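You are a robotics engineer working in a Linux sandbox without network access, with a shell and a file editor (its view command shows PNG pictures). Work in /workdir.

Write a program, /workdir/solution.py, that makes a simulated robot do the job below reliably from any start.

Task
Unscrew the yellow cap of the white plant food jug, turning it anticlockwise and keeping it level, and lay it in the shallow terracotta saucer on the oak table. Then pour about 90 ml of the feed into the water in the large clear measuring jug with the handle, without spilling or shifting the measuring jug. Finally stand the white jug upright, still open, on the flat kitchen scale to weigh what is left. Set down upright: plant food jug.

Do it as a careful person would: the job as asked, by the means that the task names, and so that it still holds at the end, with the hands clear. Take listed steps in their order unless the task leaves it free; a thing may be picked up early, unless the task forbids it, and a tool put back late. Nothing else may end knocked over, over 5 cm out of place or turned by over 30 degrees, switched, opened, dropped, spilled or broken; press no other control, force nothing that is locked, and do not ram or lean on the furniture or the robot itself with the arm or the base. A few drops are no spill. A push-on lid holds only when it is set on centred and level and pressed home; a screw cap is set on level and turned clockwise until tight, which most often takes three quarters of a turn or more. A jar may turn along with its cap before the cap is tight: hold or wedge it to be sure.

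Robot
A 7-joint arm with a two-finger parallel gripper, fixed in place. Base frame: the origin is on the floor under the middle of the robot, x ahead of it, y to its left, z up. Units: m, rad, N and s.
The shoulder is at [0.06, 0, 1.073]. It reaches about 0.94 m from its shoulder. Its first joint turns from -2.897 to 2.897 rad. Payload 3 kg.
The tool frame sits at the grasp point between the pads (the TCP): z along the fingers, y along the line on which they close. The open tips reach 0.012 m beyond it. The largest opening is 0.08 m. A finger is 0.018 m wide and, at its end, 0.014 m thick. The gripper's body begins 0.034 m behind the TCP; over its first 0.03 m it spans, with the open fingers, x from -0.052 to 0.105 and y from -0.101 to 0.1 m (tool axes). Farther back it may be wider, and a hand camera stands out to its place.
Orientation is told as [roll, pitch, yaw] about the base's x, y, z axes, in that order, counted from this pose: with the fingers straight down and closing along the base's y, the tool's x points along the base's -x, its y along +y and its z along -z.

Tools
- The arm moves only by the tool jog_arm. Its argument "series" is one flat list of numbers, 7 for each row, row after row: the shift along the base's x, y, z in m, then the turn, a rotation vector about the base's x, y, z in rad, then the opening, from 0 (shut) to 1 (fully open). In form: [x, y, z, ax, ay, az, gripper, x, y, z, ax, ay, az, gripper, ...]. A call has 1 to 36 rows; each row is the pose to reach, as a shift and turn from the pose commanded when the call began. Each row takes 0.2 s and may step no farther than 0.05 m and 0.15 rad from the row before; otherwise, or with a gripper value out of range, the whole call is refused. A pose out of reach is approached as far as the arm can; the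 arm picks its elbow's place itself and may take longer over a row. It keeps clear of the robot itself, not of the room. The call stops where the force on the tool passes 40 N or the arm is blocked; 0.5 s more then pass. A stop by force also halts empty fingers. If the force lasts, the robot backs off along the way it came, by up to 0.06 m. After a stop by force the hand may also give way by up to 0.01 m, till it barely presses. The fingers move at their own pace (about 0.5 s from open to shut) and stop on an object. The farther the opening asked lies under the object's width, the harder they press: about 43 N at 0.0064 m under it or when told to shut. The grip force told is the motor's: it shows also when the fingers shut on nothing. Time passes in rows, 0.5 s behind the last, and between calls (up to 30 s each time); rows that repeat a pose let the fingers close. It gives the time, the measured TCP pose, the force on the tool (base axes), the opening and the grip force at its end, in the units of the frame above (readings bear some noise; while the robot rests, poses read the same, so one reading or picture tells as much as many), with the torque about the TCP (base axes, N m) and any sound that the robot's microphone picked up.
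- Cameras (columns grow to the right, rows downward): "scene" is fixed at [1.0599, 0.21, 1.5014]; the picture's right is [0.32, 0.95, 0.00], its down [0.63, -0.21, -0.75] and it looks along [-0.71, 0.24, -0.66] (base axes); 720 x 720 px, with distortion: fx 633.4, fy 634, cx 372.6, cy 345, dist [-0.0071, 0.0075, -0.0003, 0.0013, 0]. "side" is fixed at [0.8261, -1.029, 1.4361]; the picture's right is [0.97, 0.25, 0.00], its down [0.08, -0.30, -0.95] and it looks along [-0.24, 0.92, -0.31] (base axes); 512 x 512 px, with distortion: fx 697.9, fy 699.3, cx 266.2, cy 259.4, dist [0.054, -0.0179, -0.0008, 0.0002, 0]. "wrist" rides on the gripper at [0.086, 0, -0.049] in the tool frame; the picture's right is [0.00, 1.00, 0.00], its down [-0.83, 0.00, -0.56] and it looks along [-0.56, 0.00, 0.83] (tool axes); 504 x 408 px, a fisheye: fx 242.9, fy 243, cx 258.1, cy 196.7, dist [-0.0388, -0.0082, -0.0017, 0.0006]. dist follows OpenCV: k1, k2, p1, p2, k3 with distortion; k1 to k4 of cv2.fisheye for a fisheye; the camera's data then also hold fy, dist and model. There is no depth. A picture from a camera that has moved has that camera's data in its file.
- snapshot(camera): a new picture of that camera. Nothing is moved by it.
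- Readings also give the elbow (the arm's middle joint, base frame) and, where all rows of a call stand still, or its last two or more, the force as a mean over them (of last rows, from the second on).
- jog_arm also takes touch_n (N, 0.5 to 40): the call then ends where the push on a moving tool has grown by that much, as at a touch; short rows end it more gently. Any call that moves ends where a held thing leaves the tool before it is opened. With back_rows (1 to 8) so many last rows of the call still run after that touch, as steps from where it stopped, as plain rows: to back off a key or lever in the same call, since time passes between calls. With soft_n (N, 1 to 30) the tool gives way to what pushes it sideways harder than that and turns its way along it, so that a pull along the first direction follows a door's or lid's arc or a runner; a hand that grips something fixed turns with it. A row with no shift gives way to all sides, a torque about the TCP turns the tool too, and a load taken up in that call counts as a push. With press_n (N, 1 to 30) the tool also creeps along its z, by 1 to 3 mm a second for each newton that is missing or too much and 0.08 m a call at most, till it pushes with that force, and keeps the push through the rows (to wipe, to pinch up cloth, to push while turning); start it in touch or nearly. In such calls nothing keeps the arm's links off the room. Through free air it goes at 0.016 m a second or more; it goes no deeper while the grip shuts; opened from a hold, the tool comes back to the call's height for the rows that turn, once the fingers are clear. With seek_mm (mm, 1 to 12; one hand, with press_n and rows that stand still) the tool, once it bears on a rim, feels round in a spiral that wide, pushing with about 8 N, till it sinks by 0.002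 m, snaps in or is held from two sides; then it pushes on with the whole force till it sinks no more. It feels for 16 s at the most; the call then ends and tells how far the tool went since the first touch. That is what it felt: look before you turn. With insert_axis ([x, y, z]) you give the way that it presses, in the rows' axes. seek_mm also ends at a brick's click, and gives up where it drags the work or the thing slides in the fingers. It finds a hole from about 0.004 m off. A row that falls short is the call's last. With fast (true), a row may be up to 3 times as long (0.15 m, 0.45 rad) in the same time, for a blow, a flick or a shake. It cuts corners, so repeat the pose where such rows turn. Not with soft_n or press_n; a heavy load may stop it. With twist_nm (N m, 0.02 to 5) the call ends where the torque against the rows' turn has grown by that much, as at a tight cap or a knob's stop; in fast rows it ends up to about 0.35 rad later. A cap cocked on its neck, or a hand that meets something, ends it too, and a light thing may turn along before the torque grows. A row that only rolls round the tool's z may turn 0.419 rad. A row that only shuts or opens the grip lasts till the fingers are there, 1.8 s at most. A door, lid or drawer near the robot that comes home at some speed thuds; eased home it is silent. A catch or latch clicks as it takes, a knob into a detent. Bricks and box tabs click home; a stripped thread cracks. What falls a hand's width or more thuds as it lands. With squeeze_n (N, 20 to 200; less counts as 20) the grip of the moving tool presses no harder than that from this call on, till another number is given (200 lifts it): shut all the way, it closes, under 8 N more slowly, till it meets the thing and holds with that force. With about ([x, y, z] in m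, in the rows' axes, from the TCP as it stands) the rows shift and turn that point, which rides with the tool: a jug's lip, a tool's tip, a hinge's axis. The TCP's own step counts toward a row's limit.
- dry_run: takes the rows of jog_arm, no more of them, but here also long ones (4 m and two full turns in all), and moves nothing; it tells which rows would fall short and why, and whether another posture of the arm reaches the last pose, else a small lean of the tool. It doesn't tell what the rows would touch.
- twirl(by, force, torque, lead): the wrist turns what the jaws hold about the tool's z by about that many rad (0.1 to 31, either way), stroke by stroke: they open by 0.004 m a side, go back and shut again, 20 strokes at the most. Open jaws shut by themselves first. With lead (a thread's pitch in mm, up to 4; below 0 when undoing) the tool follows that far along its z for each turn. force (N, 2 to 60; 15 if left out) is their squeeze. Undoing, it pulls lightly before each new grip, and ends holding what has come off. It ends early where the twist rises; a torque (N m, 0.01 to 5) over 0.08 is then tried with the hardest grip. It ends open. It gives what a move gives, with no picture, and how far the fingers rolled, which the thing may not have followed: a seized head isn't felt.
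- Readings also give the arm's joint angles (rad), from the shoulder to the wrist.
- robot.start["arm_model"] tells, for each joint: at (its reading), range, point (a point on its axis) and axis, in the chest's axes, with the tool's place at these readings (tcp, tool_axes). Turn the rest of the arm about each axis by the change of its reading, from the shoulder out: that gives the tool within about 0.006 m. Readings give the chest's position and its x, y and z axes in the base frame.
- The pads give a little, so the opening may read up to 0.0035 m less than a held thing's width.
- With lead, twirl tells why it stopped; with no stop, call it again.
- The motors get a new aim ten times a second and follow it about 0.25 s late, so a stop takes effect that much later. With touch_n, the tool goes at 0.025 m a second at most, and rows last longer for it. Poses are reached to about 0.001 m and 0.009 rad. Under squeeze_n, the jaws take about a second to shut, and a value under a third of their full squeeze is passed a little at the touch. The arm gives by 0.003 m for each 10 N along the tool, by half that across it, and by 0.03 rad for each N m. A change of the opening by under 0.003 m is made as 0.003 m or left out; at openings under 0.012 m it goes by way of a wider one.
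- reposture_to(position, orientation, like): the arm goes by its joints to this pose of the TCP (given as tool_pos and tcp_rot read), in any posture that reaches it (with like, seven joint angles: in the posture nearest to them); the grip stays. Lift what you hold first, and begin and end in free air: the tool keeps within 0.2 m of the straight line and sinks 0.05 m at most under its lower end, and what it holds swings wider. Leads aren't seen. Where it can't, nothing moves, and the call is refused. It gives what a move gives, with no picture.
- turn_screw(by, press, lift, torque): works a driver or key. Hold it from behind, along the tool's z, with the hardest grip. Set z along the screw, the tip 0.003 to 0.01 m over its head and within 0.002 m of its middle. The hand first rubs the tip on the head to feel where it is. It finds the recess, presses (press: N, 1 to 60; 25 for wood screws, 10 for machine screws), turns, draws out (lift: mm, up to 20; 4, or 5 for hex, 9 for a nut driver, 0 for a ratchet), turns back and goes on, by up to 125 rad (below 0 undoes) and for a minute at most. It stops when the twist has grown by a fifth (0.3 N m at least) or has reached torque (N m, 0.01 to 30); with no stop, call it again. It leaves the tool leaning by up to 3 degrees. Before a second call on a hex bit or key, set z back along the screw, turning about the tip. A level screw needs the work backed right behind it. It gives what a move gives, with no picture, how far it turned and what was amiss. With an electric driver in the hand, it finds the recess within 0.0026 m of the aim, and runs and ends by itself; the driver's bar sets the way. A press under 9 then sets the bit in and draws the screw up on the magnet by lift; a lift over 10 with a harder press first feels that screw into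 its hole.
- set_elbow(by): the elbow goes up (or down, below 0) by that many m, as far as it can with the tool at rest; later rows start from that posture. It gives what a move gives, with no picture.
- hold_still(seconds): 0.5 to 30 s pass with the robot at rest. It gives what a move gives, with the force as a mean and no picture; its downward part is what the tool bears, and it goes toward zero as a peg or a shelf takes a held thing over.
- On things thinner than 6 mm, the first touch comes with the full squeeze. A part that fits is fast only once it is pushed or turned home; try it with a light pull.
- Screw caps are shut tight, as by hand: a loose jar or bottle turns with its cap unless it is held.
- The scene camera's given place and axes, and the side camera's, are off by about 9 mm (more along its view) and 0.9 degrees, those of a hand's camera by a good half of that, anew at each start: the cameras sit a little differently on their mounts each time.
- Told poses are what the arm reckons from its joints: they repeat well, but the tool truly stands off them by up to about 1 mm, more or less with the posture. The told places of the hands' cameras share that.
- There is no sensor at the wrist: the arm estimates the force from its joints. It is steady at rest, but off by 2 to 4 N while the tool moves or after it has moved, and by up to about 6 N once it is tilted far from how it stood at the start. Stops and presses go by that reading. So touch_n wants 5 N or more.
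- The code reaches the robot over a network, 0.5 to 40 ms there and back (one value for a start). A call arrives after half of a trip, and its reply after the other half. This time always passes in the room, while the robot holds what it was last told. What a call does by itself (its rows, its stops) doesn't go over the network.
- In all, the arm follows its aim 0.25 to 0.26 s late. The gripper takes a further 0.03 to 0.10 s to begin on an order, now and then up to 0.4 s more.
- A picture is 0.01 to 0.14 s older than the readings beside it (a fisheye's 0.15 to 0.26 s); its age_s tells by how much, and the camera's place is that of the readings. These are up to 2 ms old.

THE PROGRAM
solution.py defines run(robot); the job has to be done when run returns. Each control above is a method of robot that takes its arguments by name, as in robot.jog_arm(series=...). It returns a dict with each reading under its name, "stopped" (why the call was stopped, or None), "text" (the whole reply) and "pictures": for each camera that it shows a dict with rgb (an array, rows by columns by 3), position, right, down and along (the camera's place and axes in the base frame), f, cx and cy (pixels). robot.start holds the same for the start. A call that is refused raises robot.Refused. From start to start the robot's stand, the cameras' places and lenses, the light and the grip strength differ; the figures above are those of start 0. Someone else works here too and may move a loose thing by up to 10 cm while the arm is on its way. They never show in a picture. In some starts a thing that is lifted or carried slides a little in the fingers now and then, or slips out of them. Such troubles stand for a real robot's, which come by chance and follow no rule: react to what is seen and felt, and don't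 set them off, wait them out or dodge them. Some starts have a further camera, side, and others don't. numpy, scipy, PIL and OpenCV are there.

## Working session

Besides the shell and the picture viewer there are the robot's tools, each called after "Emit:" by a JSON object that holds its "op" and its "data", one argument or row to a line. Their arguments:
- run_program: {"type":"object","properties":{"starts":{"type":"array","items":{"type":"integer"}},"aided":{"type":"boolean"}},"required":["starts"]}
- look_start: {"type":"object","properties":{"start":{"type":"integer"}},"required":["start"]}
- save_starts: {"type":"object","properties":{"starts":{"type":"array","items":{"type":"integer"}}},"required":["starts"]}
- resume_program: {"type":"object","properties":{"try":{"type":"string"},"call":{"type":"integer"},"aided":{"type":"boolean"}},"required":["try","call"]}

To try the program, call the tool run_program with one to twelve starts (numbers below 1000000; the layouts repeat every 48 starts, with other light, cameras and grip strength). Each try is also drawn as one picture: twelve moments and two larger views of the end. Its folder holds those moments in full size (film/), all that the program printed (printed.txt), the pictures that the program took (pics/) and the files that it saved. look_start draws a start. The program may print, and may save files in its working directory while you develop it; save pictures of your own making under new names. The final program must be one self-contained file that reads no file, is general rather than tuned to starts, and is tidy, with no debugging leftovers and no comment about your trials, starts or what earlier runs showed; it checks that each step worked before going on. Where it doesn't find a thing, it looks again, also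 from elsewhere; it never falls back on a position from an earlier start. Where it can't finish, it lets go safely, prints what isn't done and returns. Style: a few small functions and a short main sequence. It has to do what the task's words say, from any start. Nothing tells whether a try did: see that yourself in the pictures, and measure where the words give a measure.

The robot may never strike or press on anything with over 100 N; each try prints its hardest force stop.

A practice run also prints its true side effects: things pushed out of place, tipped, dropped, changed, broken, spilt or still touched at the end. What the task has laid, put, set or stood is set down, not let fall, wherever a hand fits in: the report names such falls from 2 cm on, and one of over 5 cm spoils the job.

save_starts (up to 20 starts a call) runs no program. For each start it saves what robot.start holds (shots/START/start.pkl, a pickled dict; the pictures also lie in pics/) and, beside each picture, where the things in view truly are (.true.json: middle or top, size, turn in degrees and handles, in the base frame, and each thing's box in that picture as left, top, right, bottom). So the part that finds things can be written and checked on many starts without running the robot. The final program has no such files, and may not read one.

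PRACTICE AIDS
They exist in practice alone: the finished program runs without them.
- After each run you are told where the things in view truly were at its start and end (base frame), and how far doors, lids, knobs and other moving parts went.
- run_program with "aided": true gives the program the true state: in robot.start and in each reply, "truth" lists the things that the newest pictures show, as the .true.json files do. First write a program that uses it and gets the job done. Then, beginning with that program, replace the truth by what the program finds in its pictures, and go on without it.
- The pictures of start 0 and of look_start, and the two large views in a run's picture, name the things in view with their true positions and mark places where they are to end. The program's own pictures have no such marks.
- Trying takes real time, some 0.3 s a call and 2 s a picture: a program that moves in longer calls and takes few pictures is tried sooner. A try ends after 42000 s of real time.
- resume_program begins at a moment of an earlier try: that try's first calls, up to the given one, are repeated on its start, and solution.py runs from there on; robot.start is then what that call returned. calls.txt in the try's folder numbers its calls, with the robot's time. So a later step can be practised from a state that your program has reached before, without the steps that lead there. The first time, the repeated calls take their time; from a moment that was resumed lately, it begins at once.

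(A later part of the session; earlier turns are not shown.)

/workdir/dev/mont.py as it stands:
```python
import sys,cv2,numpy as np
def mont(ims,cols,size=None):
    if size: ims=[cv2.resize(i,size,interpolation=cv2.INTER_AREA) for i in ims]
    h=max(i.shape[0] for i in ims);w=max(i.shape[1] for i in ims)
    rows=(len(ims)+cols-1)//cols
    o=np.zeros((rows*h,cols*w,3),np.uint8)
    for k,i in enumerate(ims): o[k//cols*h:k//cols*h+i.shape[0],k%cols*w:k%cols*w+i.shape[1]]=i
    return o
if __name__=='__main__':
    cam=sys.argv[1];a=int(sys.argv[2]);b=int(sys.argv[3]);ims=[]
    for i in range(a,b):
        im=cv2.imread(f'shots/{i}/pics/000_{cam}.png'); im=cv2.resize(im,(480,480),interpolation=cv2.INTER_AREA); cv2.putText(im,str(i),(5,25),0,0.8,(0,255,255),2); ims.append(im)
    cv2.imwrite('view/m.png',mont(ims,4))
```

```bash
cd /workdir; cat dev/main.py; echo ------; cat dev/wrap.py
```

```text
"""Uncap the plant food jug, lay the cap in the saucer, pour 90 ml into the measuring jug, and weigh the rest."""
import cv2
import numpy as np
from scipy.optimize import least_squares, minimize
from scipy.spatial.transform import Rotation

UP = np.array([0.0, 0.0, 1.0])
SHOULDER = np.array([0.06, 0.0, 0.0])       # the floor under the first joint
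LENS = np.array([0.086, 0.0, -0.049])       # the wrist camera's place and line of sight, in tool axes
SIGHT = np.array([-0.56, 0.0, 0.83])
TABLE_Z = 0.72
PAN_Z = TABLE_Z + 0.018
RIM_Z = TABLE_Z + 0.145                     # the measuring jug's rim
CAP_RADIUS, CAP_HEIGHT = 0.024, 0.022
CAP_TOP = 0.191                             # above the jug's foot
CAP_GRIP = 0.007                            # the pads hold the cap this far under its top
# The jug's own axes start under the neck, at its foot: x leads from the handle to the front, z up.
HOOK = np.array([-0.024, 0.0, 0.11])        # pads nearly shut here catch the handle's bar between them and the palm
HOOK_GAP = 0.008                            # shut any farther, they would jam in the handle's hole
LIP = np.array([0.0215, 0.0, 0.187])
TOE = np.array([0.06, 0.0, 0.0])
SLACK, SAG = 0.04, 0.19                     # the jug's nod against the hand when it stands and when it hangs
DOSE = 90.0                                 # ml


class Failed(Exception):
    """A step did not work."""


# ---------------------------------------------------------------- geometry

def unit(angle):
    return np.stack([np.cos(angle), np.sin(angle), np.zeros_like(angle)], -1)


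def at(point, z):
    return np.array([point[0], point[1], z])


def wrap(angle, middle=0.0):
    return (angle - middle + np.pi) % (2 * np.pi) - np.pi + middle


def bearing(point):
    return np.arctan2(point[..., 1], point[..., 0] - SHOULDER[0])


def reach(point):
    return np.hypot(point[..., 1], point[..., 0] - SHOULDER[0])


def polar(angle, radius, z):
    return at(SHOULDER + radius * unit(angle), z)


def spin(vector):
    return Rotation.from_rotvec(vector).as_matrix()


def hand(yaw, pitch=0.0):
    """Tool axes: fingers down, then raised by `pitch` with the camera on top, then turned by `yaw`."""
    return spin(yaw * UP) @ spin([0, pitch, 0]) @ np.diag([-1.0, 1.0, -1.0])


def circle(centre, radius, count=72):
    return centre + radius * unit(np.linspace(0, 2 * np.pi, count, endpoint=False))


def slab(back, front, z, half=0.0415, corner=0.016):
    return np.vstack([circle(np.array([x, y, z]), corner, 16)
                      for x in (back + corner, front - corner) for y in (corner - half, half - corner)])


def ball(x, z, radius=0.012):
    return np.vstack([circle(np.array([x, 0, z + radius * np.sin(a)]), radius * np.cos(a), 12)
                      for a in np.linspace(-1.2, 1.2, 5)])


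JUG_PARTS = [np.vstack(part) for part in (
    (slab(-0.059, 0.059, 0.004), slab(-0.059, 0.059, 0.082)),
    (slab(-0.012, 0.059, 0.08), slab(-0.012, 0.059, 0.125), circle(0.16 * UP, 0.023)),
    (circle(0.16 * UP, 0.0215), circle(0.178 * UP, 0.0215)),
    (ball(-0.045, 0.085), ball(-0.045, 0.12)),
    (ball(-0.045, 0.12), ball(-0.036, 0.137)),
    (ball(-0.036, 0.137), ball(-0.015, 0.148)))]


# ---------------------------------------------------------------- seeing

class View:
    """A picture with its camera model. `fix` corrects the camera's told place and axes."""

    def __init__(self, picture, fix=np.zeros(6)):
        self.picture = picture
        told = np.array([picture[key] for key in ("right", "down", "along")], float)
        self.position = np.array(picture["position"]) + fix[:3] @ told
        self.axes = spin(fix[3:]) @ told
        self.focus = np.array([picture["f"], picture.get("fy", picture["f"])])
        self.middle = np.array([picture["cx"], picture["cy"]])
        self.fisheye = picture.get("model") == "fisheye"
        self.terms = [1.0] + list(picture.get("dist", [])[:4 if self.fisheye else 2])

    @property
    def rgb(self):
        return np.asarray(self.picture["rgb"], np.float32)

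    def bend(self, angle):
        """How far from the picture's middle, in focal lengths, a ray this far off the axis lands."""
        r = angle if self.fisheye else np.tan(np.minimum(angle, 1.0))
        return r * np.polyval(self.terms[::-1], r * r)

    def project(self, points):
        q = (points - self.position) @ self.axes.T
        side = np.hypot(q[..., 0], q[..., 1]) + 1e-12
        angle = np.minimum(np.arctan2(side, q[..., 2]), 1.5)
        return q[..., :2] * (self.bend(angle) / side)[..., None] * self.focus + self.middle

    def on_level(self, pixel, z):
        q = (pixel - self.middle) / self.focus
        side = np.hypot(*q) + 1e-12
        angles = np.linspace(0, 1.5 if self.fisheye else 1.0, 600)
        angle = np.interp(side, self.bend(angles), angles)
        ray = np.append(q / side * np.sin(angle), np.cos(angle)) @ self.axes
        return self.position + ray * (z - self.position[2]) / min(ray[2], -0.05)

    def sample(self, image, points):
        pixels = self.project(points).astype(np.float32)
        return cv2.remap(image, pixels[..., 0], pixels[..., 1], cv2.INTER_LINEAR)

    def yellow(self):
        r, g, b = cv2.split(cv2.GaussianBlur(self.rgb, (0, 0), 0.7))
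        return (np.minimum(r, g) - b) / (np.maximum(r, g) + 25) * (r > 0.9 * g) * (g > 0.62 * r)

    def white(self):
        return np.clip((self.rgb.min(2) / (self.rgb.max(2) + 20) - 0.5) / 0.22, 0, 1)


def blobs(mask, least):
    """The outlines of the mask's patches that span at least so many pixels."""
    outlines = cv2.findContours(mask.astype(np.uint8), cv2.RETR_LIST, cv2.CHAIN_APPROX_NONE)[0]
    return [o[:, 0].astype(np.float32) for o in outlines if cv2.contourArea(cv2.convexHull(o)) >= least]


def round_patches(view, mask, z, radius):
    """Where on level z, over the table, lie the mask's patches of about this radius; the most central first."""
    found = []
    for outline in blobs(mask, 30):
        pixel, size = cv2.minEnclosingCircle(outline)
        point = view.on_level(np.array(pixel), z)
        expected = cv2.minEnclosingCircle(view.project(circle(point, radius)).astype(np.float32))[1]
        r, g, b = view.sample(view.rgb, circle(at(point, TABLE_Z), 0.13)[None])[0].T
        if (0.7 < size / expected < 1.5 and cv2.contourArea(outline) > 1.5 * size ** 2 and reach(point) < 1.0
                and np.mean(r - g > 0.27 * (r + 15)) > 0.2):
            found.append((np.linalg.norm(pixel - view.middle), point))
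    return [point for _, point in sorted(found, key=lambda pair: pair[0])]


def tops_white_jug(view, point):
    return view.sample(view.white(), circle(point - 0.06 * UP, 0.036)[None]).mean() > 0.3


def spot_cap(view):
    """Roughly the top of the yellow cap that sits on a white jug."""
    patches = round_patches(view, view.yellow() > 0.36, TABLE_Z + CAP_TOP + 0.015, CAP_RADIUS)
    return next((p for p in patches if tops_white_jug(view, p)), None)


def spot_loose_cap(view):
    """The middle of the cap where it lies at the table's height."""
    return next(iter(round_patches(view, view.yellow() > 0.4, TABLE_Z + 0.018, CAP_RADIUS)), None)


def spot_mouth(view):
    """The dark mouth of the open jug."""
    patches = round_patches(view, view.rgb.max(2) < 0.45 * np.percentile(view.rgb, 95), TABLE_Z + 0.18, 0.02)
    return next((p for p in patches if tops_white_jug(view, p)), None)


def extents(pixels):
    """How far the pixels reach in 16 directions: right, down, left and up are 0, 4, 8 and 12."""
    return (pixels @ unit(np.arange(16) * np.pi / 8)[:, :2].T).max(0)


def cap_extents(view, top):
    rings = ((0, CAP_RADIUS - 0.0015), (0.002, CAP_RADIUS), (CAP_HEIGHT, CAP_RADIUS))
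    return extents(view.project(np.vstack([circle(top - depth * UP, radius) for depth, radius in rings])))


def cap_outline(view, top):
    """The extents of the yellow patch that best suits a cap about there."""
    fine = cv2.resize(view.yellow(), None, fx=3, fy=3, interpolation=cv2.INTER_CUBIC)
    expected = cap_extents(view, top)
    width = expected[0] + expected[8]
    found = [extents((outline - 1) / 3) for outline in blobs(fine > 0.28, 2.5 * width ** 2)]
    found = [e for e in found if e[0] + e[8] < 1.6 * width and np.abs(e - expected).max() < 1.5 * width]
    return min(found, key=lambda e: np.abs(e - expected).max(), default=None)


def fit_cap(pictures, top, fix):
    """The top of a level cap and the camera's correction, which only several pictures may change."""
    outlines = [cap_outline(View(p, fix), top) for p in pictures]
    if any(outline is None for outline in outlines):
        return None, fix
    leeway = np.repeat([0.014, 0.018], 3) * (1 if len(pictures) > 1 else 0.001)

    def misfit(x):
        gaps = [cap_extents(View(p, x[3:9]), x[:3]) + x[9] - o for p, o in zip(pictures, outlines)]
        return np.concatenate(gaps + [(x[3:9] - fix) / leeway, [x[9] / 0.5]])

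    best = least_squares(misfit, np.r_[top, fix, 0], loss="soft_l1", f_scale=0.5, x_scale=[0.001] * 9 + [1])
    return (best.x[:3], best.x[3:9]) if np.abs(best.fun[:-7]).mean() < 1.6 else (None, fix)


def plan_grid(centre, size, step=0.002):
    offsets = np.arange(-size, size + step / 2, step)
    return centre + np.stack([*np.meshgrid(offsets, offsets), np.zeros((len(offsets),) * 2)], -1)


def grid_under(view, z):
    return plan_grid(at(view.on_level(view.middle, z), z), 0.46)


def ring_map(view, grid, radius, z):
    """For each cell of the grid, how well the edges on level z form a circle round it."""
    plan = np.log(view.sample(cv2.GaussianBlur(view.rgb, (0, 0), 0.7), grid * [1, 1, 0] + z * UP) + 15)
    gy, gx = np.gradient(cv2.GaussianBlur(plan, (0, 0), 0.6), 0.002, axis=(0, 1))
    weight = 1 / ((gx * gx + gy * gy).sum(2) + 200)
    x, y, _ = np.moveaxis(plan_grid(np.zeros(3), 0.084), 2, 0)
    ring = np.exp(-((np.hypot(x, y) - radius) / 0.0025) ** 2)
    kernel = ring / ring.sum() * np.exp(2j * np.arctan2(y, x))
    return (cv2.filter2D((gx * gx - gy * gy).sum(2) * weight, -1, kernel.real)
            + cv2.filter2D(2 * (gx * gy).sum(2) * weight, -1, kernel.imag))


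def redness(view, grid, blur):
    """How red the things at the grid's cells look, where 1 is the table's wood."""
    r, g, _ = cv2.split(view.sample(view.rgb, grid))
    red = (r - g) / (r + 15)
    return cv2.GaussianBlur(red / np.median(np.append(red[red > 0.25], 0.4)), (0, 0), blur / 0.002)


def peak(score, grid, least):
    best = np.unravel_index(np.argmax(score), score.shape)
    return grid[best] if score[best] > least else None


def spot_saucer(view):
    grid = grid_under(view, TABLE_Z + 0.008)
    rings = ring_map(view, grid, 0.074, TABLE_Z + 0.028) + 0.5 * ring_map(view, grid, 0.056, TABLE_Z + 0.009)
    return peak(rings * (redness(view, grid, 0.025) > 0.6), grid, 0.62)


def spot_beaker(view):
    """The measuring jug: a wide rim above a disc of water, with wood all round."""
    grid = grid_under(view, TABLE_Z + 0.015)
    rims, water = ring_map(view, grid, 0.06, RIM_Z), ring_map(view, grid, 0.051, TABLE_Z + 0.03)
    return peak(np.minimum(rims + water, 3.5 * rims) * (redness(view, grid, 0.08) > 0.45), grid, 0.7)


def spot_scale(view):
    """The middle of the pan, which lies a little off the middle of a white slab on the wood, away from its display."""
    grid = grid_under(view, PAN_Z)[::2, ::2]
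    white, wood = view.sample(view.white(), grid), 1.0 * (redness(view, grid, 0.002) > 0.6)
    angles, scores = np.radians(np.arange(0, 180, 5)), []
    for angle in angles:
        beyond = (np.abs(plan_grid(np.zeros(3), 0.148, 0.004) @ spin(angle * UP)) - [0.11, 0.085, 1]).max(2)
        inside, border = np.abs(beyond + 0.008) < 0.008, np.abs(beyond - 0.01) < 0.008
        scores.append(cv2.filter2D(white, -1, inside / inside.sum()) * cv2.filter2D(wood, -1, border / border.sum()))
    middle = peak(np.max(scores, 0), grid, 0.55)
    if middle is None:
        return None
    length = unit(angles[np.argmax(np.max(scores, (1, 2)))])
    strip = plan_grid(np.zeros(3), 1, 0.05) @ [0.06 * np.cross(UP, length), 0.015 * length, UP]
    busy = [view.sample(view.rgb, middle + end * 0.085 * length + strip).std((0, 1)).sum() for end in (1, -1)]
    return middle + length * (-0.017 if busy[0] > busy[1] else 0.017)


def spot_parking(view, saucer):
    """Bare table where the jug is in easy reach and out of the arm's way to the saucer."""
    grid = grid_under(view, TABLE_Z)
    room = 0.002 * cv2.distanceTransform((redness(view, grid, 0.002) > 0.6).astype(np.uint8), cv2.DIST_L2, 5)
    handy = (bearing(grid) < bearing(saucer) - 0.45) & (np.abs(reach(grid) - 0.67) < 0.09)
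    return peak(handy * (np.minimum(room, 0.1) - 0.1 * np.abs(reach(grid) - 0.68)), grid, 0.062)


class JugOutline:
    """Scores how well a pose of the jug puts its outline on the white edges in some views."""

    def __init__(self, views):
        self.views = views
        whites = [np.maximum(view.white(), view.yellow() > 0.4) for view in views]
        self.edges = [cv2.GaussianBlur(w, (0, 0), 1) - cv2.GaussianBlur(w, (0, 0), 3) for w in whites]

    def score(self, foot, axes):
        total = 0.0
        for view, edges in zip(self.views, self.edges):
            mask = np.zeros(edges.shape, np.uint8)
            for part in JUG_PARTS:
                corners = np.round(16 * view.project(foot + part @ axes.T)).astype(np.int32)
                cv2.fillConvexPoly(mask, cv2.convexHull(corners), 255, cv2.LINE_AA, 4)
            total += np.vdot(edges, mask.astype(np.float32)) / 255
        return total

    def heading(self, foot, choices=np.radians(np.arange(0, 360, 3))):
        return max(choices, key=lambda heading: self.score(foot, spin(heading * UP)))

    def refine(self, pose_of, steps):
        """The best pose near pose_of(0), searched in steps of about these sizes."""
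        best = np.zeros(len(steps))
        for size in (1.0, -0.5):
            simplex = best + np.vstack([0 * best, size * np.diag(steps)])
            best = minimize(lambda x: -self.score(*pose_of(x)), best, method="Nelder-Mead",
                            options={"initial_simplex": simplex, "maxfev": 40 * len(steps)}).x
        return pose_of(best)


# ---------------------------------------------------------------- moving

class Arm:
    """Keeps the commanded pose, the last readings and the wrist camera's correction."""

    def __init__(self, robot):
        self.robot, self.grip, self.fix, self.rows_per_call = robot, 1.0, np.zeros(6), 36
        self.read(robot.start)
        self.resync()

    def read(self, reply):
        self.tcp = np.array(reply["tool_pos"])
        self.axes = Rotation.from_euler("xyz", reply["tcp_rot"]).as_matrix() @ hand(0)
        self.push = reply["ft_force"][2]
        self.width = reply["opening"]
        self.roll = reply["joint angles"][6]

    def resync(self):
        self.aim = self.tcp, self.axes

    def follow(self, poses, **options):
        """Run through the poses; False if the arm was stopped."""
< truncated lines 340-424 >
...om views all round that also calibrate the wrist camera."""
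    for _ in range(3):
        near = locate(arm, spot_cap, near, "capped jug")
        sides = ((2.7, 0.5, 0.26), (2.7, 0.0, 0.18), (1.3, 0.0, 0.24), (0.0, -0.4, 0.21), (-1.0, 0.0, 0.26))
        pictures = [arm.look_at(near, *side).picture for side in sides]
        top, arm.fix = fit_cap(pictures, near, arm.fix)
        if top is not None:
            return top, JugOutline([View(p, arm.fix) for p in pictures]).heading(top - CAP_TOP * UP)
    raise Failed("the cap does not show upright and at rest")


def grip_cap(arm, near):
    """Grip the cap with the wrist wound fully back. Gives the cap's top and the jug's heading."""
    for _ in range(4):
        top, heading = survey_jug(arm, near)
        arm.go(top + 0.06 * UP, hand(bearing(top) - 2.4))
        seen = fit_cap([arm.look().picture], top, arm.fix)[0]
        if seen is not None and np.linalg.norm(seen - top) < 0.012:
            arm.shift(at(seen, arm.tcp[2] - 0.03) - arm.tcp, step=0.01)
            if arm.shift((top[2] - CAP_GRIP - arm.tcp[2]) * UP, touch_n=12):
                arm.jaws(0.0, squeeze_n=200)
                if arm.width > 0.042:
                    return at(seen, top[2]), heading
            arm.jaws(1.0)
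            arm.shift(0.07 * UP, step=0.01)
        near = top
    raise Failed("the cap could not be gripped")


def loosen_cap(arm, top, heading):
    """Press the jug down, so that it stays behind while the cap starts to turn."""
    for extra in (0.0015, 0.002, 0.0025):
        start = arm.aim[1]
        arm.jaws(0.0, rows=12, press_n=30)
        arm.resync()
        arm.shift(-extra * UP)
        arm.shift(0 * UP, turn=0.9)
        arm.jaws(0.0, rows=12, press_n=1)
        arm.resync()
        turn = Rotation.from_matrix(arm.axes @ start.T).as_rotvec()[2]
        followed = JugOutline([arm.look()]).heading(top - CAP_TOP * UP, heading + np.arange(-0.1, 1.0, 0.03)) - heading
        if turn - followed > 0.3:
            return
        arm.shift(0 * UP, turn=-turn)
    raise Failed("the cap would not loosen")


def unscrew_cap(arm, near):
    """Spin the cap off, rising with its thread, and lift it clear. Gives the place of the jug's foot."""
    top, heading = grip_cap(arm, near)
    loosen_cap(arm, top, heading)
    arm.shift(0.0015 * UP)
    place, axes = arm.aim
    arm.follow([(place + s * 0.0023 * UP, spin(s * 4.8 * UP) @ axes) for s in np.arange(1, 37) / 36])
    for _ in range(4):
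        resting = arm.push
        arm.shift(0.008 * UP)
        if arm.push > resting - 9 and arm.width > 0.042:
            arm.shift(0.022 * UP)
            return top - CAP_TOP * UP
        arm.shift(-0.008 * UP)
        arm.read(arm.robot.twirl(by=-8, lead=-3, force=20))
        arm.resync()
        arm.jaws(0.0, rows=6, squeeze_n=25)
    raise Failed("the cap would not come off")


def leaning_hand(point):
    """Fingers that lean outward as much as it takes to reach the point at the table's height."""
    return hand(bearing(point) + np.pi, np.interp(reach(point), [0.7, 0.85], [0.0, 0.61]))


def wipe_off_cap(arm, side, effort):
    """Hold a cap that clings to one pad against the ground, and draw that pad along it and away."""
    away, along = side * arm.axes[:, 1], at(arm.axes[:, 0], 0)
    arm.shift(-0.002 * effort * UP)
    for way in (1, -2, 1) if effort > 1 else ():
        arm.shift(0.012 * way * along, step=0.003)
    arm.shift(0.013 * away, step=0.002)
    arm.shift((0.02 + 0.002 * effort) * UP)
    arm.shift(-0.013 * away)


def release_cap(arm):
    """Set the held cap down, and see that it stays behind when the fingers rise."""
    held = cap_outline(arm.look(), arm.tcp + CAP_GRIP * UP)
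    side = 0
    for effort in (0, 1, 2, 3, 0, 1, 2, 3):
        arm.lower(5, 0.05)
        if effort:
            wipe_off_cap(arm, side, effort)
        else:
            arm.jaws(0.0, squeeze_n=25)
            arm.jaws(0.85)
            arm.shift(0.02 * UP)
        now = cap_outline(arm.look(), arm.tcp + CAP_GRIP * UP)
        if held is None or now is None or now[4] < held[4] - 10:
            return
        side = np.sign(now[0] - now[8] - held[0] + held[8])
    raise Failed("the cap clings to a finger")


def rest_cap(arm, place):
    """Put the cap aside for a while, to free the hand."""
    arm.go(at(place, arm.tcp[2]), leaning_hand(place), speed=0.035)
    if arm.width > 0.042:
        arm.go(place + 0.025 * UP, speed=0.035)
        release_cap(arm)
    arm.grip = 1.0
    arm.go(at(arm.tcp, TABLE_Z + 0.3))


def pick_up_cap(arm, near):
    """Take the loose cap from near a place, or from the table if it lies elsewhere."""
    arm.grip = 1.0
    cap = locate(arm, spot_loose_cap, near, "loose cap")
    cap = at(cap, 0.016 + (near[2] if np.linalg.norm((cap - near)[:2]) < 0.06 else TABLE_Z))
    arm.go(at(cap, TABLE_Z + 0.26), leaning_hand(cap))
    arm.go(cap + 0.035 * UP)
    arm.shift(-0.035 * UP, touch_n=8)
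    arm.jaws(0.0, rows=6, squeeze_n=25)
    arm.shift(0.07 * UP, step=0.01)


def lay_cap_in_saucer(arm, cap, saucer):
    for _ in range(4):
        pick_up_cap(arm, cap)
        arm.travel(polar(bearing(saucer), 0.68, TABLE_Z + 0.2), hand(bearing(saucer) + np.pi, 0.5), speed=0.035)
        seen = spot_saucer(arm.look())
        saucer = locate(arm, spot_saucer, saucer, "saucer") if seen is None else seen
        target = polar(bearing(saucer), min(reach(saucer) - 0.02, 0.875), TABLE_Z + 0.06)
        if arm.width > 0.015 and arm.travel(target + 0.04 * UP, leaning_hand(target), speed=0.03):
            arm.shift(-0.04 * UP, step=0.01)
            release_cap(arm)
        arm.go(polar(bearing(saucer), reach(arm.tcp) - 0.04, TABLE_Z + 0.16))
        view = arm.look_down(saucer)
        laid, seen = spot_loose_cap(view), spot_saucer(view)
        saucer = saucer if seen is None else seen
        if laid is not None and np.linalg.norm((laid - saucer)[:2]) < 0.05:
            return
        cap = cap if laid is None else at(laid, TABLE_Z)
    raise Failed("the cap did not stay in the saucer")


# ---------------------------------------------------------------- the open jug

def survey_open_jug(arm, near):
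    """The pose of the open jug, which stands near a place and at its height."""
    mouth = locate(arm, spot_mouth, near, "open jug")
    foot = at(mouth, near[2])
    sides = ((1.2, 0.0, 0.24), (-0.2, -0.3, 0.22), (-1.6, 0.45, 0.22))
    outline = JugOutline([arm.look_at(foot + 0.18 * UP, *side) for side in sides])
    heading = outline.heading(foot)
    return outline.refine(lambda x: (foot + at(x, 0), spin((heading + x[2]) * UP)), [0.003, 0.003, 0.04])


def still_stands(arm, foot, axes):
    """Whether the jug's outline shows where it was surveyed."""
    outline = JugOutline([arm.look()])
    seen = outline.refine(lambda x: (foot + at(x, 0), axes), [0.004, 0.004])[0]
    print("still", np.round((seen - foot) @ axes * 1e3, 1), round(outline.score(seen, axes)))
    return np.linalg.norm(seen - foot) < 0.008 and outline.score(seen, axes) > 60


def hook_pose(foot, axes, nod):
    """The tool's pose that holds the jug from behind in this pose."""
    return foot + axes @ HOOK, axes @ hand(np.pi, np.pi / 2 + nod)


def easy_axes(place, tilt=0.0):
    """The jug's axes that suit the arm at a place."""
    return spin((bearing(place) + 0.9) * UP) @ spin([0, tilt, 0])


def withdraw(arm):
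    """Open the jaws, draw them back off the handle and rise above the jug."""
    back = -at(arm.axes[:, 2], 0)
    for _ in range(4):
        arm.jaws(0.55, rows=2)
        if arm.width > 0.04:
            arm.shift(0.03 * back, step=0.006)
            resting = arm.push
            arm.shift(0.008 * UP)
            if arm.push > resting - 9:
                arm.shift(0.02 * back + 0.08 * UP, step=0.025)
                return arm.go(arm.tcp + 0.09 * UP, spin(np.cross(back, UP)) @ arm.axes)
            arm.shift(-0.01 * UP)
            arm.jaws(HOOK_GAP / 0.08)
            arm.shift(-0.03 * back, step=0.006)
    raise Failed("a finger sticks in the jug's handle")


def lift_jug(arm, near):
    """Hook the fingers round the handle's bar and lift. Gives the place where the jug stood."""
    for depth in (0.001, 0.003, 0.005, 0.001):
        foot, axes = survey_open_jug(arm, near)
        (grip, grip_axes), ahead = hook_pose(foot, axes, SLACK), axes[:, 0]
        arm.grip = 0.55
        arm.go(grip - 0.075 * ahead + 0.16 * UP, spin(0.5 * axes[:, 1]) @ grip_axes)
        if still_stands(arm, foot, axes):
            arm.go(grip - 0.045 * ahead + 0.06 * UP, grip_axes)
            arm.go(grip - 0.03 * ahead, speed=0.025)
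            arm.shift(grip + depth * ahead - arm.tcp)
            resting = arm.push
            arm.jaws(HOOK_GAP / 0.08, rows=6, squeeze_n=200)
            if arm.width < HOOK_GAP + 0.003:
                arm.shift(0.026 * UP, step=0.003)
                if arm.width < HOOK_GAP + 0.004 and arm.push < resting - 10:
                    arm.shift(0.03 * UP, step=0.006)
                    return foot
                arm.shift(-0.026 * UP, step=0.003)
            withdraw(arm)
        near = foot
    raise Failed("the handle could not be gripped")


def stand_jug(arm, place):
    """Carry the jug upright over the things on the table, lower it until its weight is borne, and let go."""
    axes = easy_axes(place)
    arm.go(*hook_pose(at(place, TABLE_Z + 0.08), axes, SAG), speed=0.028)
    arm.go(*hook_pose(place + 0.007 * UP, axes, SAG), speed=0.025)
    if not arm.lower(13, 0.035):
        raise Failed("nothing took the jug's weight")
    grip, grip_axes = arm.aim
    arm.follow([(grip, spin(s * (SAG - SLACK) * axes[:, 1]) @ grip_axes) for s in np.arange(1, 6) / 5])
    withdraw(arm)


def park_jug(arm, foot, saucer):
    """Stand the jug on bare table, out of the arm's way to the saucer."""
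    for aside in (0.65, 0.8, 0.5):
        place = spot_parking(arm.look_down(polar(bearing(saucer) - aside, 0.7, TABLE_Z)), saucer)
        if place is not None:
            lift_jug(arm, foot)
            stand_jug(arm, place)
            return place
    raise Failed("there is no room to stand the jug aside")


def stand_on_scale(arm, pan):
    for _ in range(2):
        stand_jug(arm, pan)
        mouth = spot_mouth(arm.look_at(pan, -2.2, 0.7, 0.42))
        if mouth is not None and np.linalg.norm((mouth - pan)[:2]) < 0.04:
            return
        lift_jug(arm, pan)
    raise Failed("the jug does not show upright on the scale")


# ---------------------------------------------------------------- pouring

def pouring_pose(beaker, degrees):
    """The pose with the hand tipped so far, the jug's lip over the measuring jug and its toe just above the rim.

    The jug hangs ahead of the hand at first, rocks through its play at 34 degrees, and then lies against the palm.
    """
    tilt = np.radians(np.interp(degrees, [-11, 23, 36, 90], [0, 34, 34, 88]))
    axes, ahead = easy_axes(beaker, tilt), easy_axes(beaker)[:, 0]
    lead = min(np.interp(degrees, [46, 54], [0.032, 0.022]), (axes @ (LIP - TOE)) @ ahead / 2)
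    foot = at(beaker + lead * ahead - axes @ LIP, RIM_Z + 0.018 - (axes @ TOE)[2])
    return hook_pose(foot, axes, tilt - np.radians(degrees))


def tilt_jug(arm, beaker, start, end, rows):
    if not arm.follow([pouring_pose(beaker, degrees) for degrees in np.linspace(start, end, rows + 1)[1:]]):
        raise Failed("the arm was stopped while tilting the jug")


def pour(arm, beaker):
    place, axes = pouring_pose(beaker, -11)
    arm.go(at(arm.tcp, place[2]), speed=0.025)
    arm.go(place, axes, speed=0.025)
    do_pour(arm, beaker)
    aside = polar(bearing(beaker) - 0.3, reach(beaker), RIM_Z + 0.018)
    arm.go(*hook_pose(aside, easy_axes(aside), SAG), speed=0.03)


def do_pour(arm, beaker):
    arm.robot.snapshot(camera="scene")
    tilt_jug(arm, beaker, -11, 9, 12)
    for _ in range(5):
        arm.robot.hold_still(seconds=0.5)
    arm.robot.snapshot(camera="scene")
    arm.look()
    tilt_jug(arm, beaker, 9, -11, 12)


def run(robot):
    arm = Arm(robot)
    try:
        jug = first_guess(robot)
        pan = locate(arm, spot_scale, polar(bearing(jug) - 0.35, 0.7, TABLE_Z), "scale")
        jug = unscrew_cap(arm, jug)
        cap = pan + 0.02 * unit(bearing(pan) + np.pi / 2)
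        rest_cap(arm, cap)
        saucer = locate(arm, spot_saucer, jug, "saucer")
        jug = park_jug(arm, jug, saucer)
        lay_cap_in_saucer(arm, cap, saucer)
        beaker = locate(arm, spot_beaker, polar(bearing(saucer) + 0.3, 0.7, TABLE_Z), "measuring jug")
        pan = locate(arm, spot_scale, pan, "scale")
        lift_jug(arm, jug)
        pour(arm, beaker)
        stand_on_scale(arm, pan)
        print("Done.")
    except (Failed, robot.Refused) as trouble:
        print("Not finished:", trouble)
------


# ---- development wrapper
import pickle, sys, time, inspect, traceback
np.set_printoptions(precision=4, suppress=True, linewidth=200)
class Abort(BaseException): pass
class Spy:
    def __init__(s, robot):
        s.robot, s.start, s.Refused, s.log, s.truth, s.t0, s.n = robot, robot.start, robot.Refused, [], {}, time.time(), 0
        s.last = {k: v for k, v in robot.start.items() if k != 'pictures'}; s.fix = None
    def __getattr__(s, name):
        def call(**kw):
            if time.time() - s.t0 > LIMIT: print('WATCHDOG'); raise Abort
            where = [f for f in inspect.stack(0)[1:] if f.filename.endswith('solution.py')]
            t = time.time(); r = getattr(s.robot, name)(**kw); s.n += 1
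            for x in r.get('truth') or []: s.truth[x['name']] = x
            if 'tool_pos' in r: s.last = {k: v for k, v in r.items() if k not in ('pictures', 'truth')}
            arm = next((f.frame.f_locals['self'] for f in where if type(f.frame.f_locals.get('self')).__name__ == 'Arm'), None)
            s.log.append(dict(n=s.n, call=name, stack=[f.function for f in where][::-1], real=time.time() - t, r=s.last, truth=dict(s.truth),
                              pic=(r.get('pictures') or {}).get(kw.get('camera')), cam=kw.get('camera'), fix=None if arm is None else arm.fix.copy(),
                              beaker=next((h for f in where if (h := f.frame.f_locals.get('beaker')) is not None), None)))
            if name != 'snapshot' and r.get('stopped') and name != 'twirl': print(s.n, 'stop in', s.log[-1]['stack'][2:], r['stopped'][:60])
            if time.time() - t > 20:
                open('slow.txt', 'a').write('%d %s t=%s real=%.0f\n' % (s.n, name, s.last['t'], time.time() - t)); pickle.dump(s.log, open('log.pkl', 'wb'))
            j = s.truth.get('plant food jug')
            if j and j['tilt'] > 16 and 'do_pour' not in s.log[-1]['stack'] and 'pour_once' not in s.log[-1]['stack']: print('JUG TILTED', s.log[-1]['stack']); raise Abort
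            return r
        return call
LIMIT = 1500
_run = run
def run(robot):
    spy = Spy(robot)
    try: _run(spy)
    except Abort: pass
    finally: pickle.dump(spy.log, open('log.pkl', 'wb'))
```

```bash
cd /workdir; sed -n 336,428p dev/main.py; cat dev/lg.py dev/lv.py dev/lj.py dev/pm.py; nproc; free -g
```

```text
    def follow(self, poses, **options):
        """Run through the poses; False if the arm was stopped."""
        for first in range(0, len(poses), self.rows_per_call):
            (place, axes), part = self.aim, poses[first:first + self.rows_per_call]
            rows = [[*(p - place), *Rotation.from_matrix(a @ axes.T).as_rotvec(), self.grip] for p, a in part]
            reply = self.robot.jog_arm(series=np.ravel(rows).tolist(), **options)
            self.read(reply)
            if reply["stopped"]:
                self.resync()
                return False
            self.aim = part[-1]
        return True

    def shift(self, offset, turn=0.0, step=0.004, **options):
        """Go straight by the offset, turning about the vertical."""
        place, axes = self.aim
        count = int(max(np.linalg.norm(offset) / step, abs(turn) / 0.03)) + 1
        shares = np.arange(1, count + 1) / count
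        return self.follow([(place + s * offset, spin(s * turn * UP) @ axes) for s in shares], **options)

    def travel(self, goal, axes=None, speed=0.045):
        """Swing smoothly round the shoulder to a pose in free air; False if the arm was stopped."""
        start, now = self.aim
        axes = now if axes is None else axes
        yaws = [wrap(np.arctan2(-now[0, 1], now[1, 1]), bearing(start) - self.roll),
                wrap(np.arctan2(-axes[0, 1], axes[1, 1]), bearing(goal) + 0.35)]
        turn = (yaws[1] - yaws[0]) * UP
        lean = Rotation.from_matrix(spin(-turn) @ axes @ now.T).as_rotvec()
        ends = np.array([[bearing(p), reach(p), p[2]] for p in (start, goal)])
        length = np.linalg.norm((ends[1] - ends[0]) * [ends[:, 1].max(), 1, 1])
        count = int(1.5 * max(length, (abs(turn[2]) + np.linalg.norm(lean)) / 3.2) / speed) + 2
        shares = np.minimum(np.arange(1, count + 3) / count, 1)
        if not self.follow([(polar(*(ends[0] + s * (ends[1] - ends[0]))), spin(s * turn) @ spin(s * lean) @ now)
                            for s in shares ** 2 * (3 - 2 * shares)]):
            return False
        self.resync()
        return np.linalg.norm(self.tcp - goal) < 0.02

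    def go(self, goal, axes=None, speed=0.045):
        if not self.travel(goal, axes, speed):
            raise Failed("the arm did not get to %s" % np.round(goal, 2))

    def jaws(self, opening, rows=4, **options):
        self.grip = opening
        self.follow([self.aim] * rows, **options)

    def lower(self, force, depth):
        """Sink step by step until something bears this much more of the load; False if nothing does."""
        self.shift(-0.002 * UP)
        free = self.push
        for _ in range(int(depth / 0.002)):
            if not self.shift(-0.002 * UP) or self.push - free > force:
                return True
        return False

    def look(self):
        return View(self.robot.snapshot(camera="wrist")["pictures"]["wrist"], self.fix)

    def look_at(self, point, side, pitch, distance):
        axes = hand(bearing(point) + side, pitch)
        self.go(point - axes @ (LENS + distance * SIGHT), axes)
        return self.look()

    def look_down(self, point):
        return self.look_at(polar(bearing(point), np.clip(reach(point), 0.55, 0.8), TABLE_Z), 2.7, 0.55, 0.45)


def locate(arm, spot, near, name):
    """Look for a thing from above, near a place and then to both sides, until two pictures agree."""
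    for aside in (0.0, 0.4, -0.4, 0.8, -0.8):
        first = spot(arm.look_down(polar(bearing(near) + aside, 0.7 if aside else reach(near), TABLE_Z)))
        second = None if first is None else spot(arm.look_down(first))
        if second is not None and np.linalg.norm(second - first) < 0.04:
            return second
    raise Failed("the %s was not found" % name)


# ---------------------------------------------------------------- the cap

def first_guess(robot):
    """Where a fixed camera shows the cap, or else a place ahead of the hand."""
    found = [spot_cap(View(picture)) for picture in robot.start["pictures"].values()]
    return next((p for p in found if p is not None), polar(bearing(np.array(robot.start["tool_pos"])), 0.65, TABLE_Z))


def survey_jug(arm, near):
    """The cap's top and the jug's heading, from views all round that also calibrate the wrist camera."""
    for _ in range(3):
        near = locate(arm, spot_cap, near, "capped jug")
        sides = ((2.7, 0.5, 0.26), (2.7, 0.0, 0.18), (1.3, 0.0, 0.24), (0.0, -0.4, 0.21), (-1.0, 0.0, 0.26))
        pictures = [arm.look_at(near, *side).picture for side in sides]
        top, arm.fix = fit_cap(pictures, near, arm.fix)
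import sys,pickle,numpy as np
np.set_printoptions(precision=4,suppress=True,linewidth=220)
L=pickle.load(open(f'runs/{sys.argv[1]}/log.pkl','rb')); a,b=int(sys.argv[2]),int(sys.argv[3])
for e in L[a-1 if a>0 else a:b or None]:
    r=e['r']; j=e['truth'].get('plant food jug',{})
    print(e['n'],e['call'][:4],'/'.join(e['stack'][2:-1])[-42:],'t%.0f'%r['t'],np.array(r['tool_pos']),np.round(r['ft_force'],0),'w%.4f'%r['opening'],('jug %s tilt %s turn %s'%(j.get('centre'),j.get('tilt'),j.get('turn')) if e['call']=='snapshot' else ''),'real %.0f'%e['real'] if e['real']>5 else '')
import sys,pickle,cv2,numpy as np; from mont import mont
# lv.py cols scale run:selector ...   selector = call numbers a,b or function name
cols,sc=int(sys.argv[1]),float(sys.argv[2]); ims=[]
for arg in sys.argv[3:]:
    run,sel=arg.split(':'); L=pickle.load(open(f'runs/{run}/log.pkl','rb'))
    for e in L:
        if e['pic'] is not None and any(str(e['n'])==t or t in e['stack'] for t in sel.split(',')):
            im=cv2.resize(np.asarray(e['pic']['rgb'])[:,:,::-1].copy(),None,fx=sc,fy=sc,interpolation=cv2.INTER_CUBIC if sc>1 else cv2.INTER_AREA); cv2.putText(im,run+' %d'%e['n'],(5,18),0,0.55,(0,255,255),1); ims.append(im)
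cv2.imwrite('view/m.png',mont(ims,cols))
import sys,pickle,numpy as np
from main import *
np.set_printoptions(precision=1,suppress=True,linewidth=220)
L=pickle.load(open(f'runs/{sys.argv[1]}/log.pkl','rb')); a,b=int(sys.argv[2]),int(sys.argv[3])
for e in L[a-1 if a>0 else a:b or None]:
    r=e['r']; j=e['truth'].get('plant food jug',{}); ax=Rotation.from_euler('xyz',r['tcp_rot']).as_matrix()@hand(0); p=np.array(r['tool_pos'])
    print(e['n'],e['call'][:4],'/'.join(e['stack'][3:-1])[-30:],'t%.0f'%r['t'],p*1e3,'F',np.array(r['ft_force'])@ax,'w%.1f'%(r['opening']*1e3),'pitch %.0f'%np.degrees(np.arccos(-ax[2,2])),'jug',(np.array(j['centre'])-p)@ax*1e3,'z',j['centre'][2],j['tilt'],j['yaw'],('q',np.round(r['joint angles'],1).tolist()) if len(sys.argv)>4 else '')
import sys,glob,cv2
from mont import mont
# pm.py cols scale files...
cols=int(sys.argv[1]); sc=float(sys.argv[2]); ims=[]
for f in sys.argv[3:]:
    im=cv2.imread(f); im=cv2.resize(im,None,fx=sc,fy=sc,interpolation=cv2.INTER_CUBIC if sc>1 else cv2.INTER_AREA); cv2.putText(im,f.split('/')[-1][:-4],(5,18),0,0.55,(0,255,255),1); ims.append(im)
cv2.imwrite('view/m.png',mont(ims,cols))
2
               total        used        free      shared  buff/cache   available
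Mem:               3           0           3           0           0           3
Swap:              0           0           0
```

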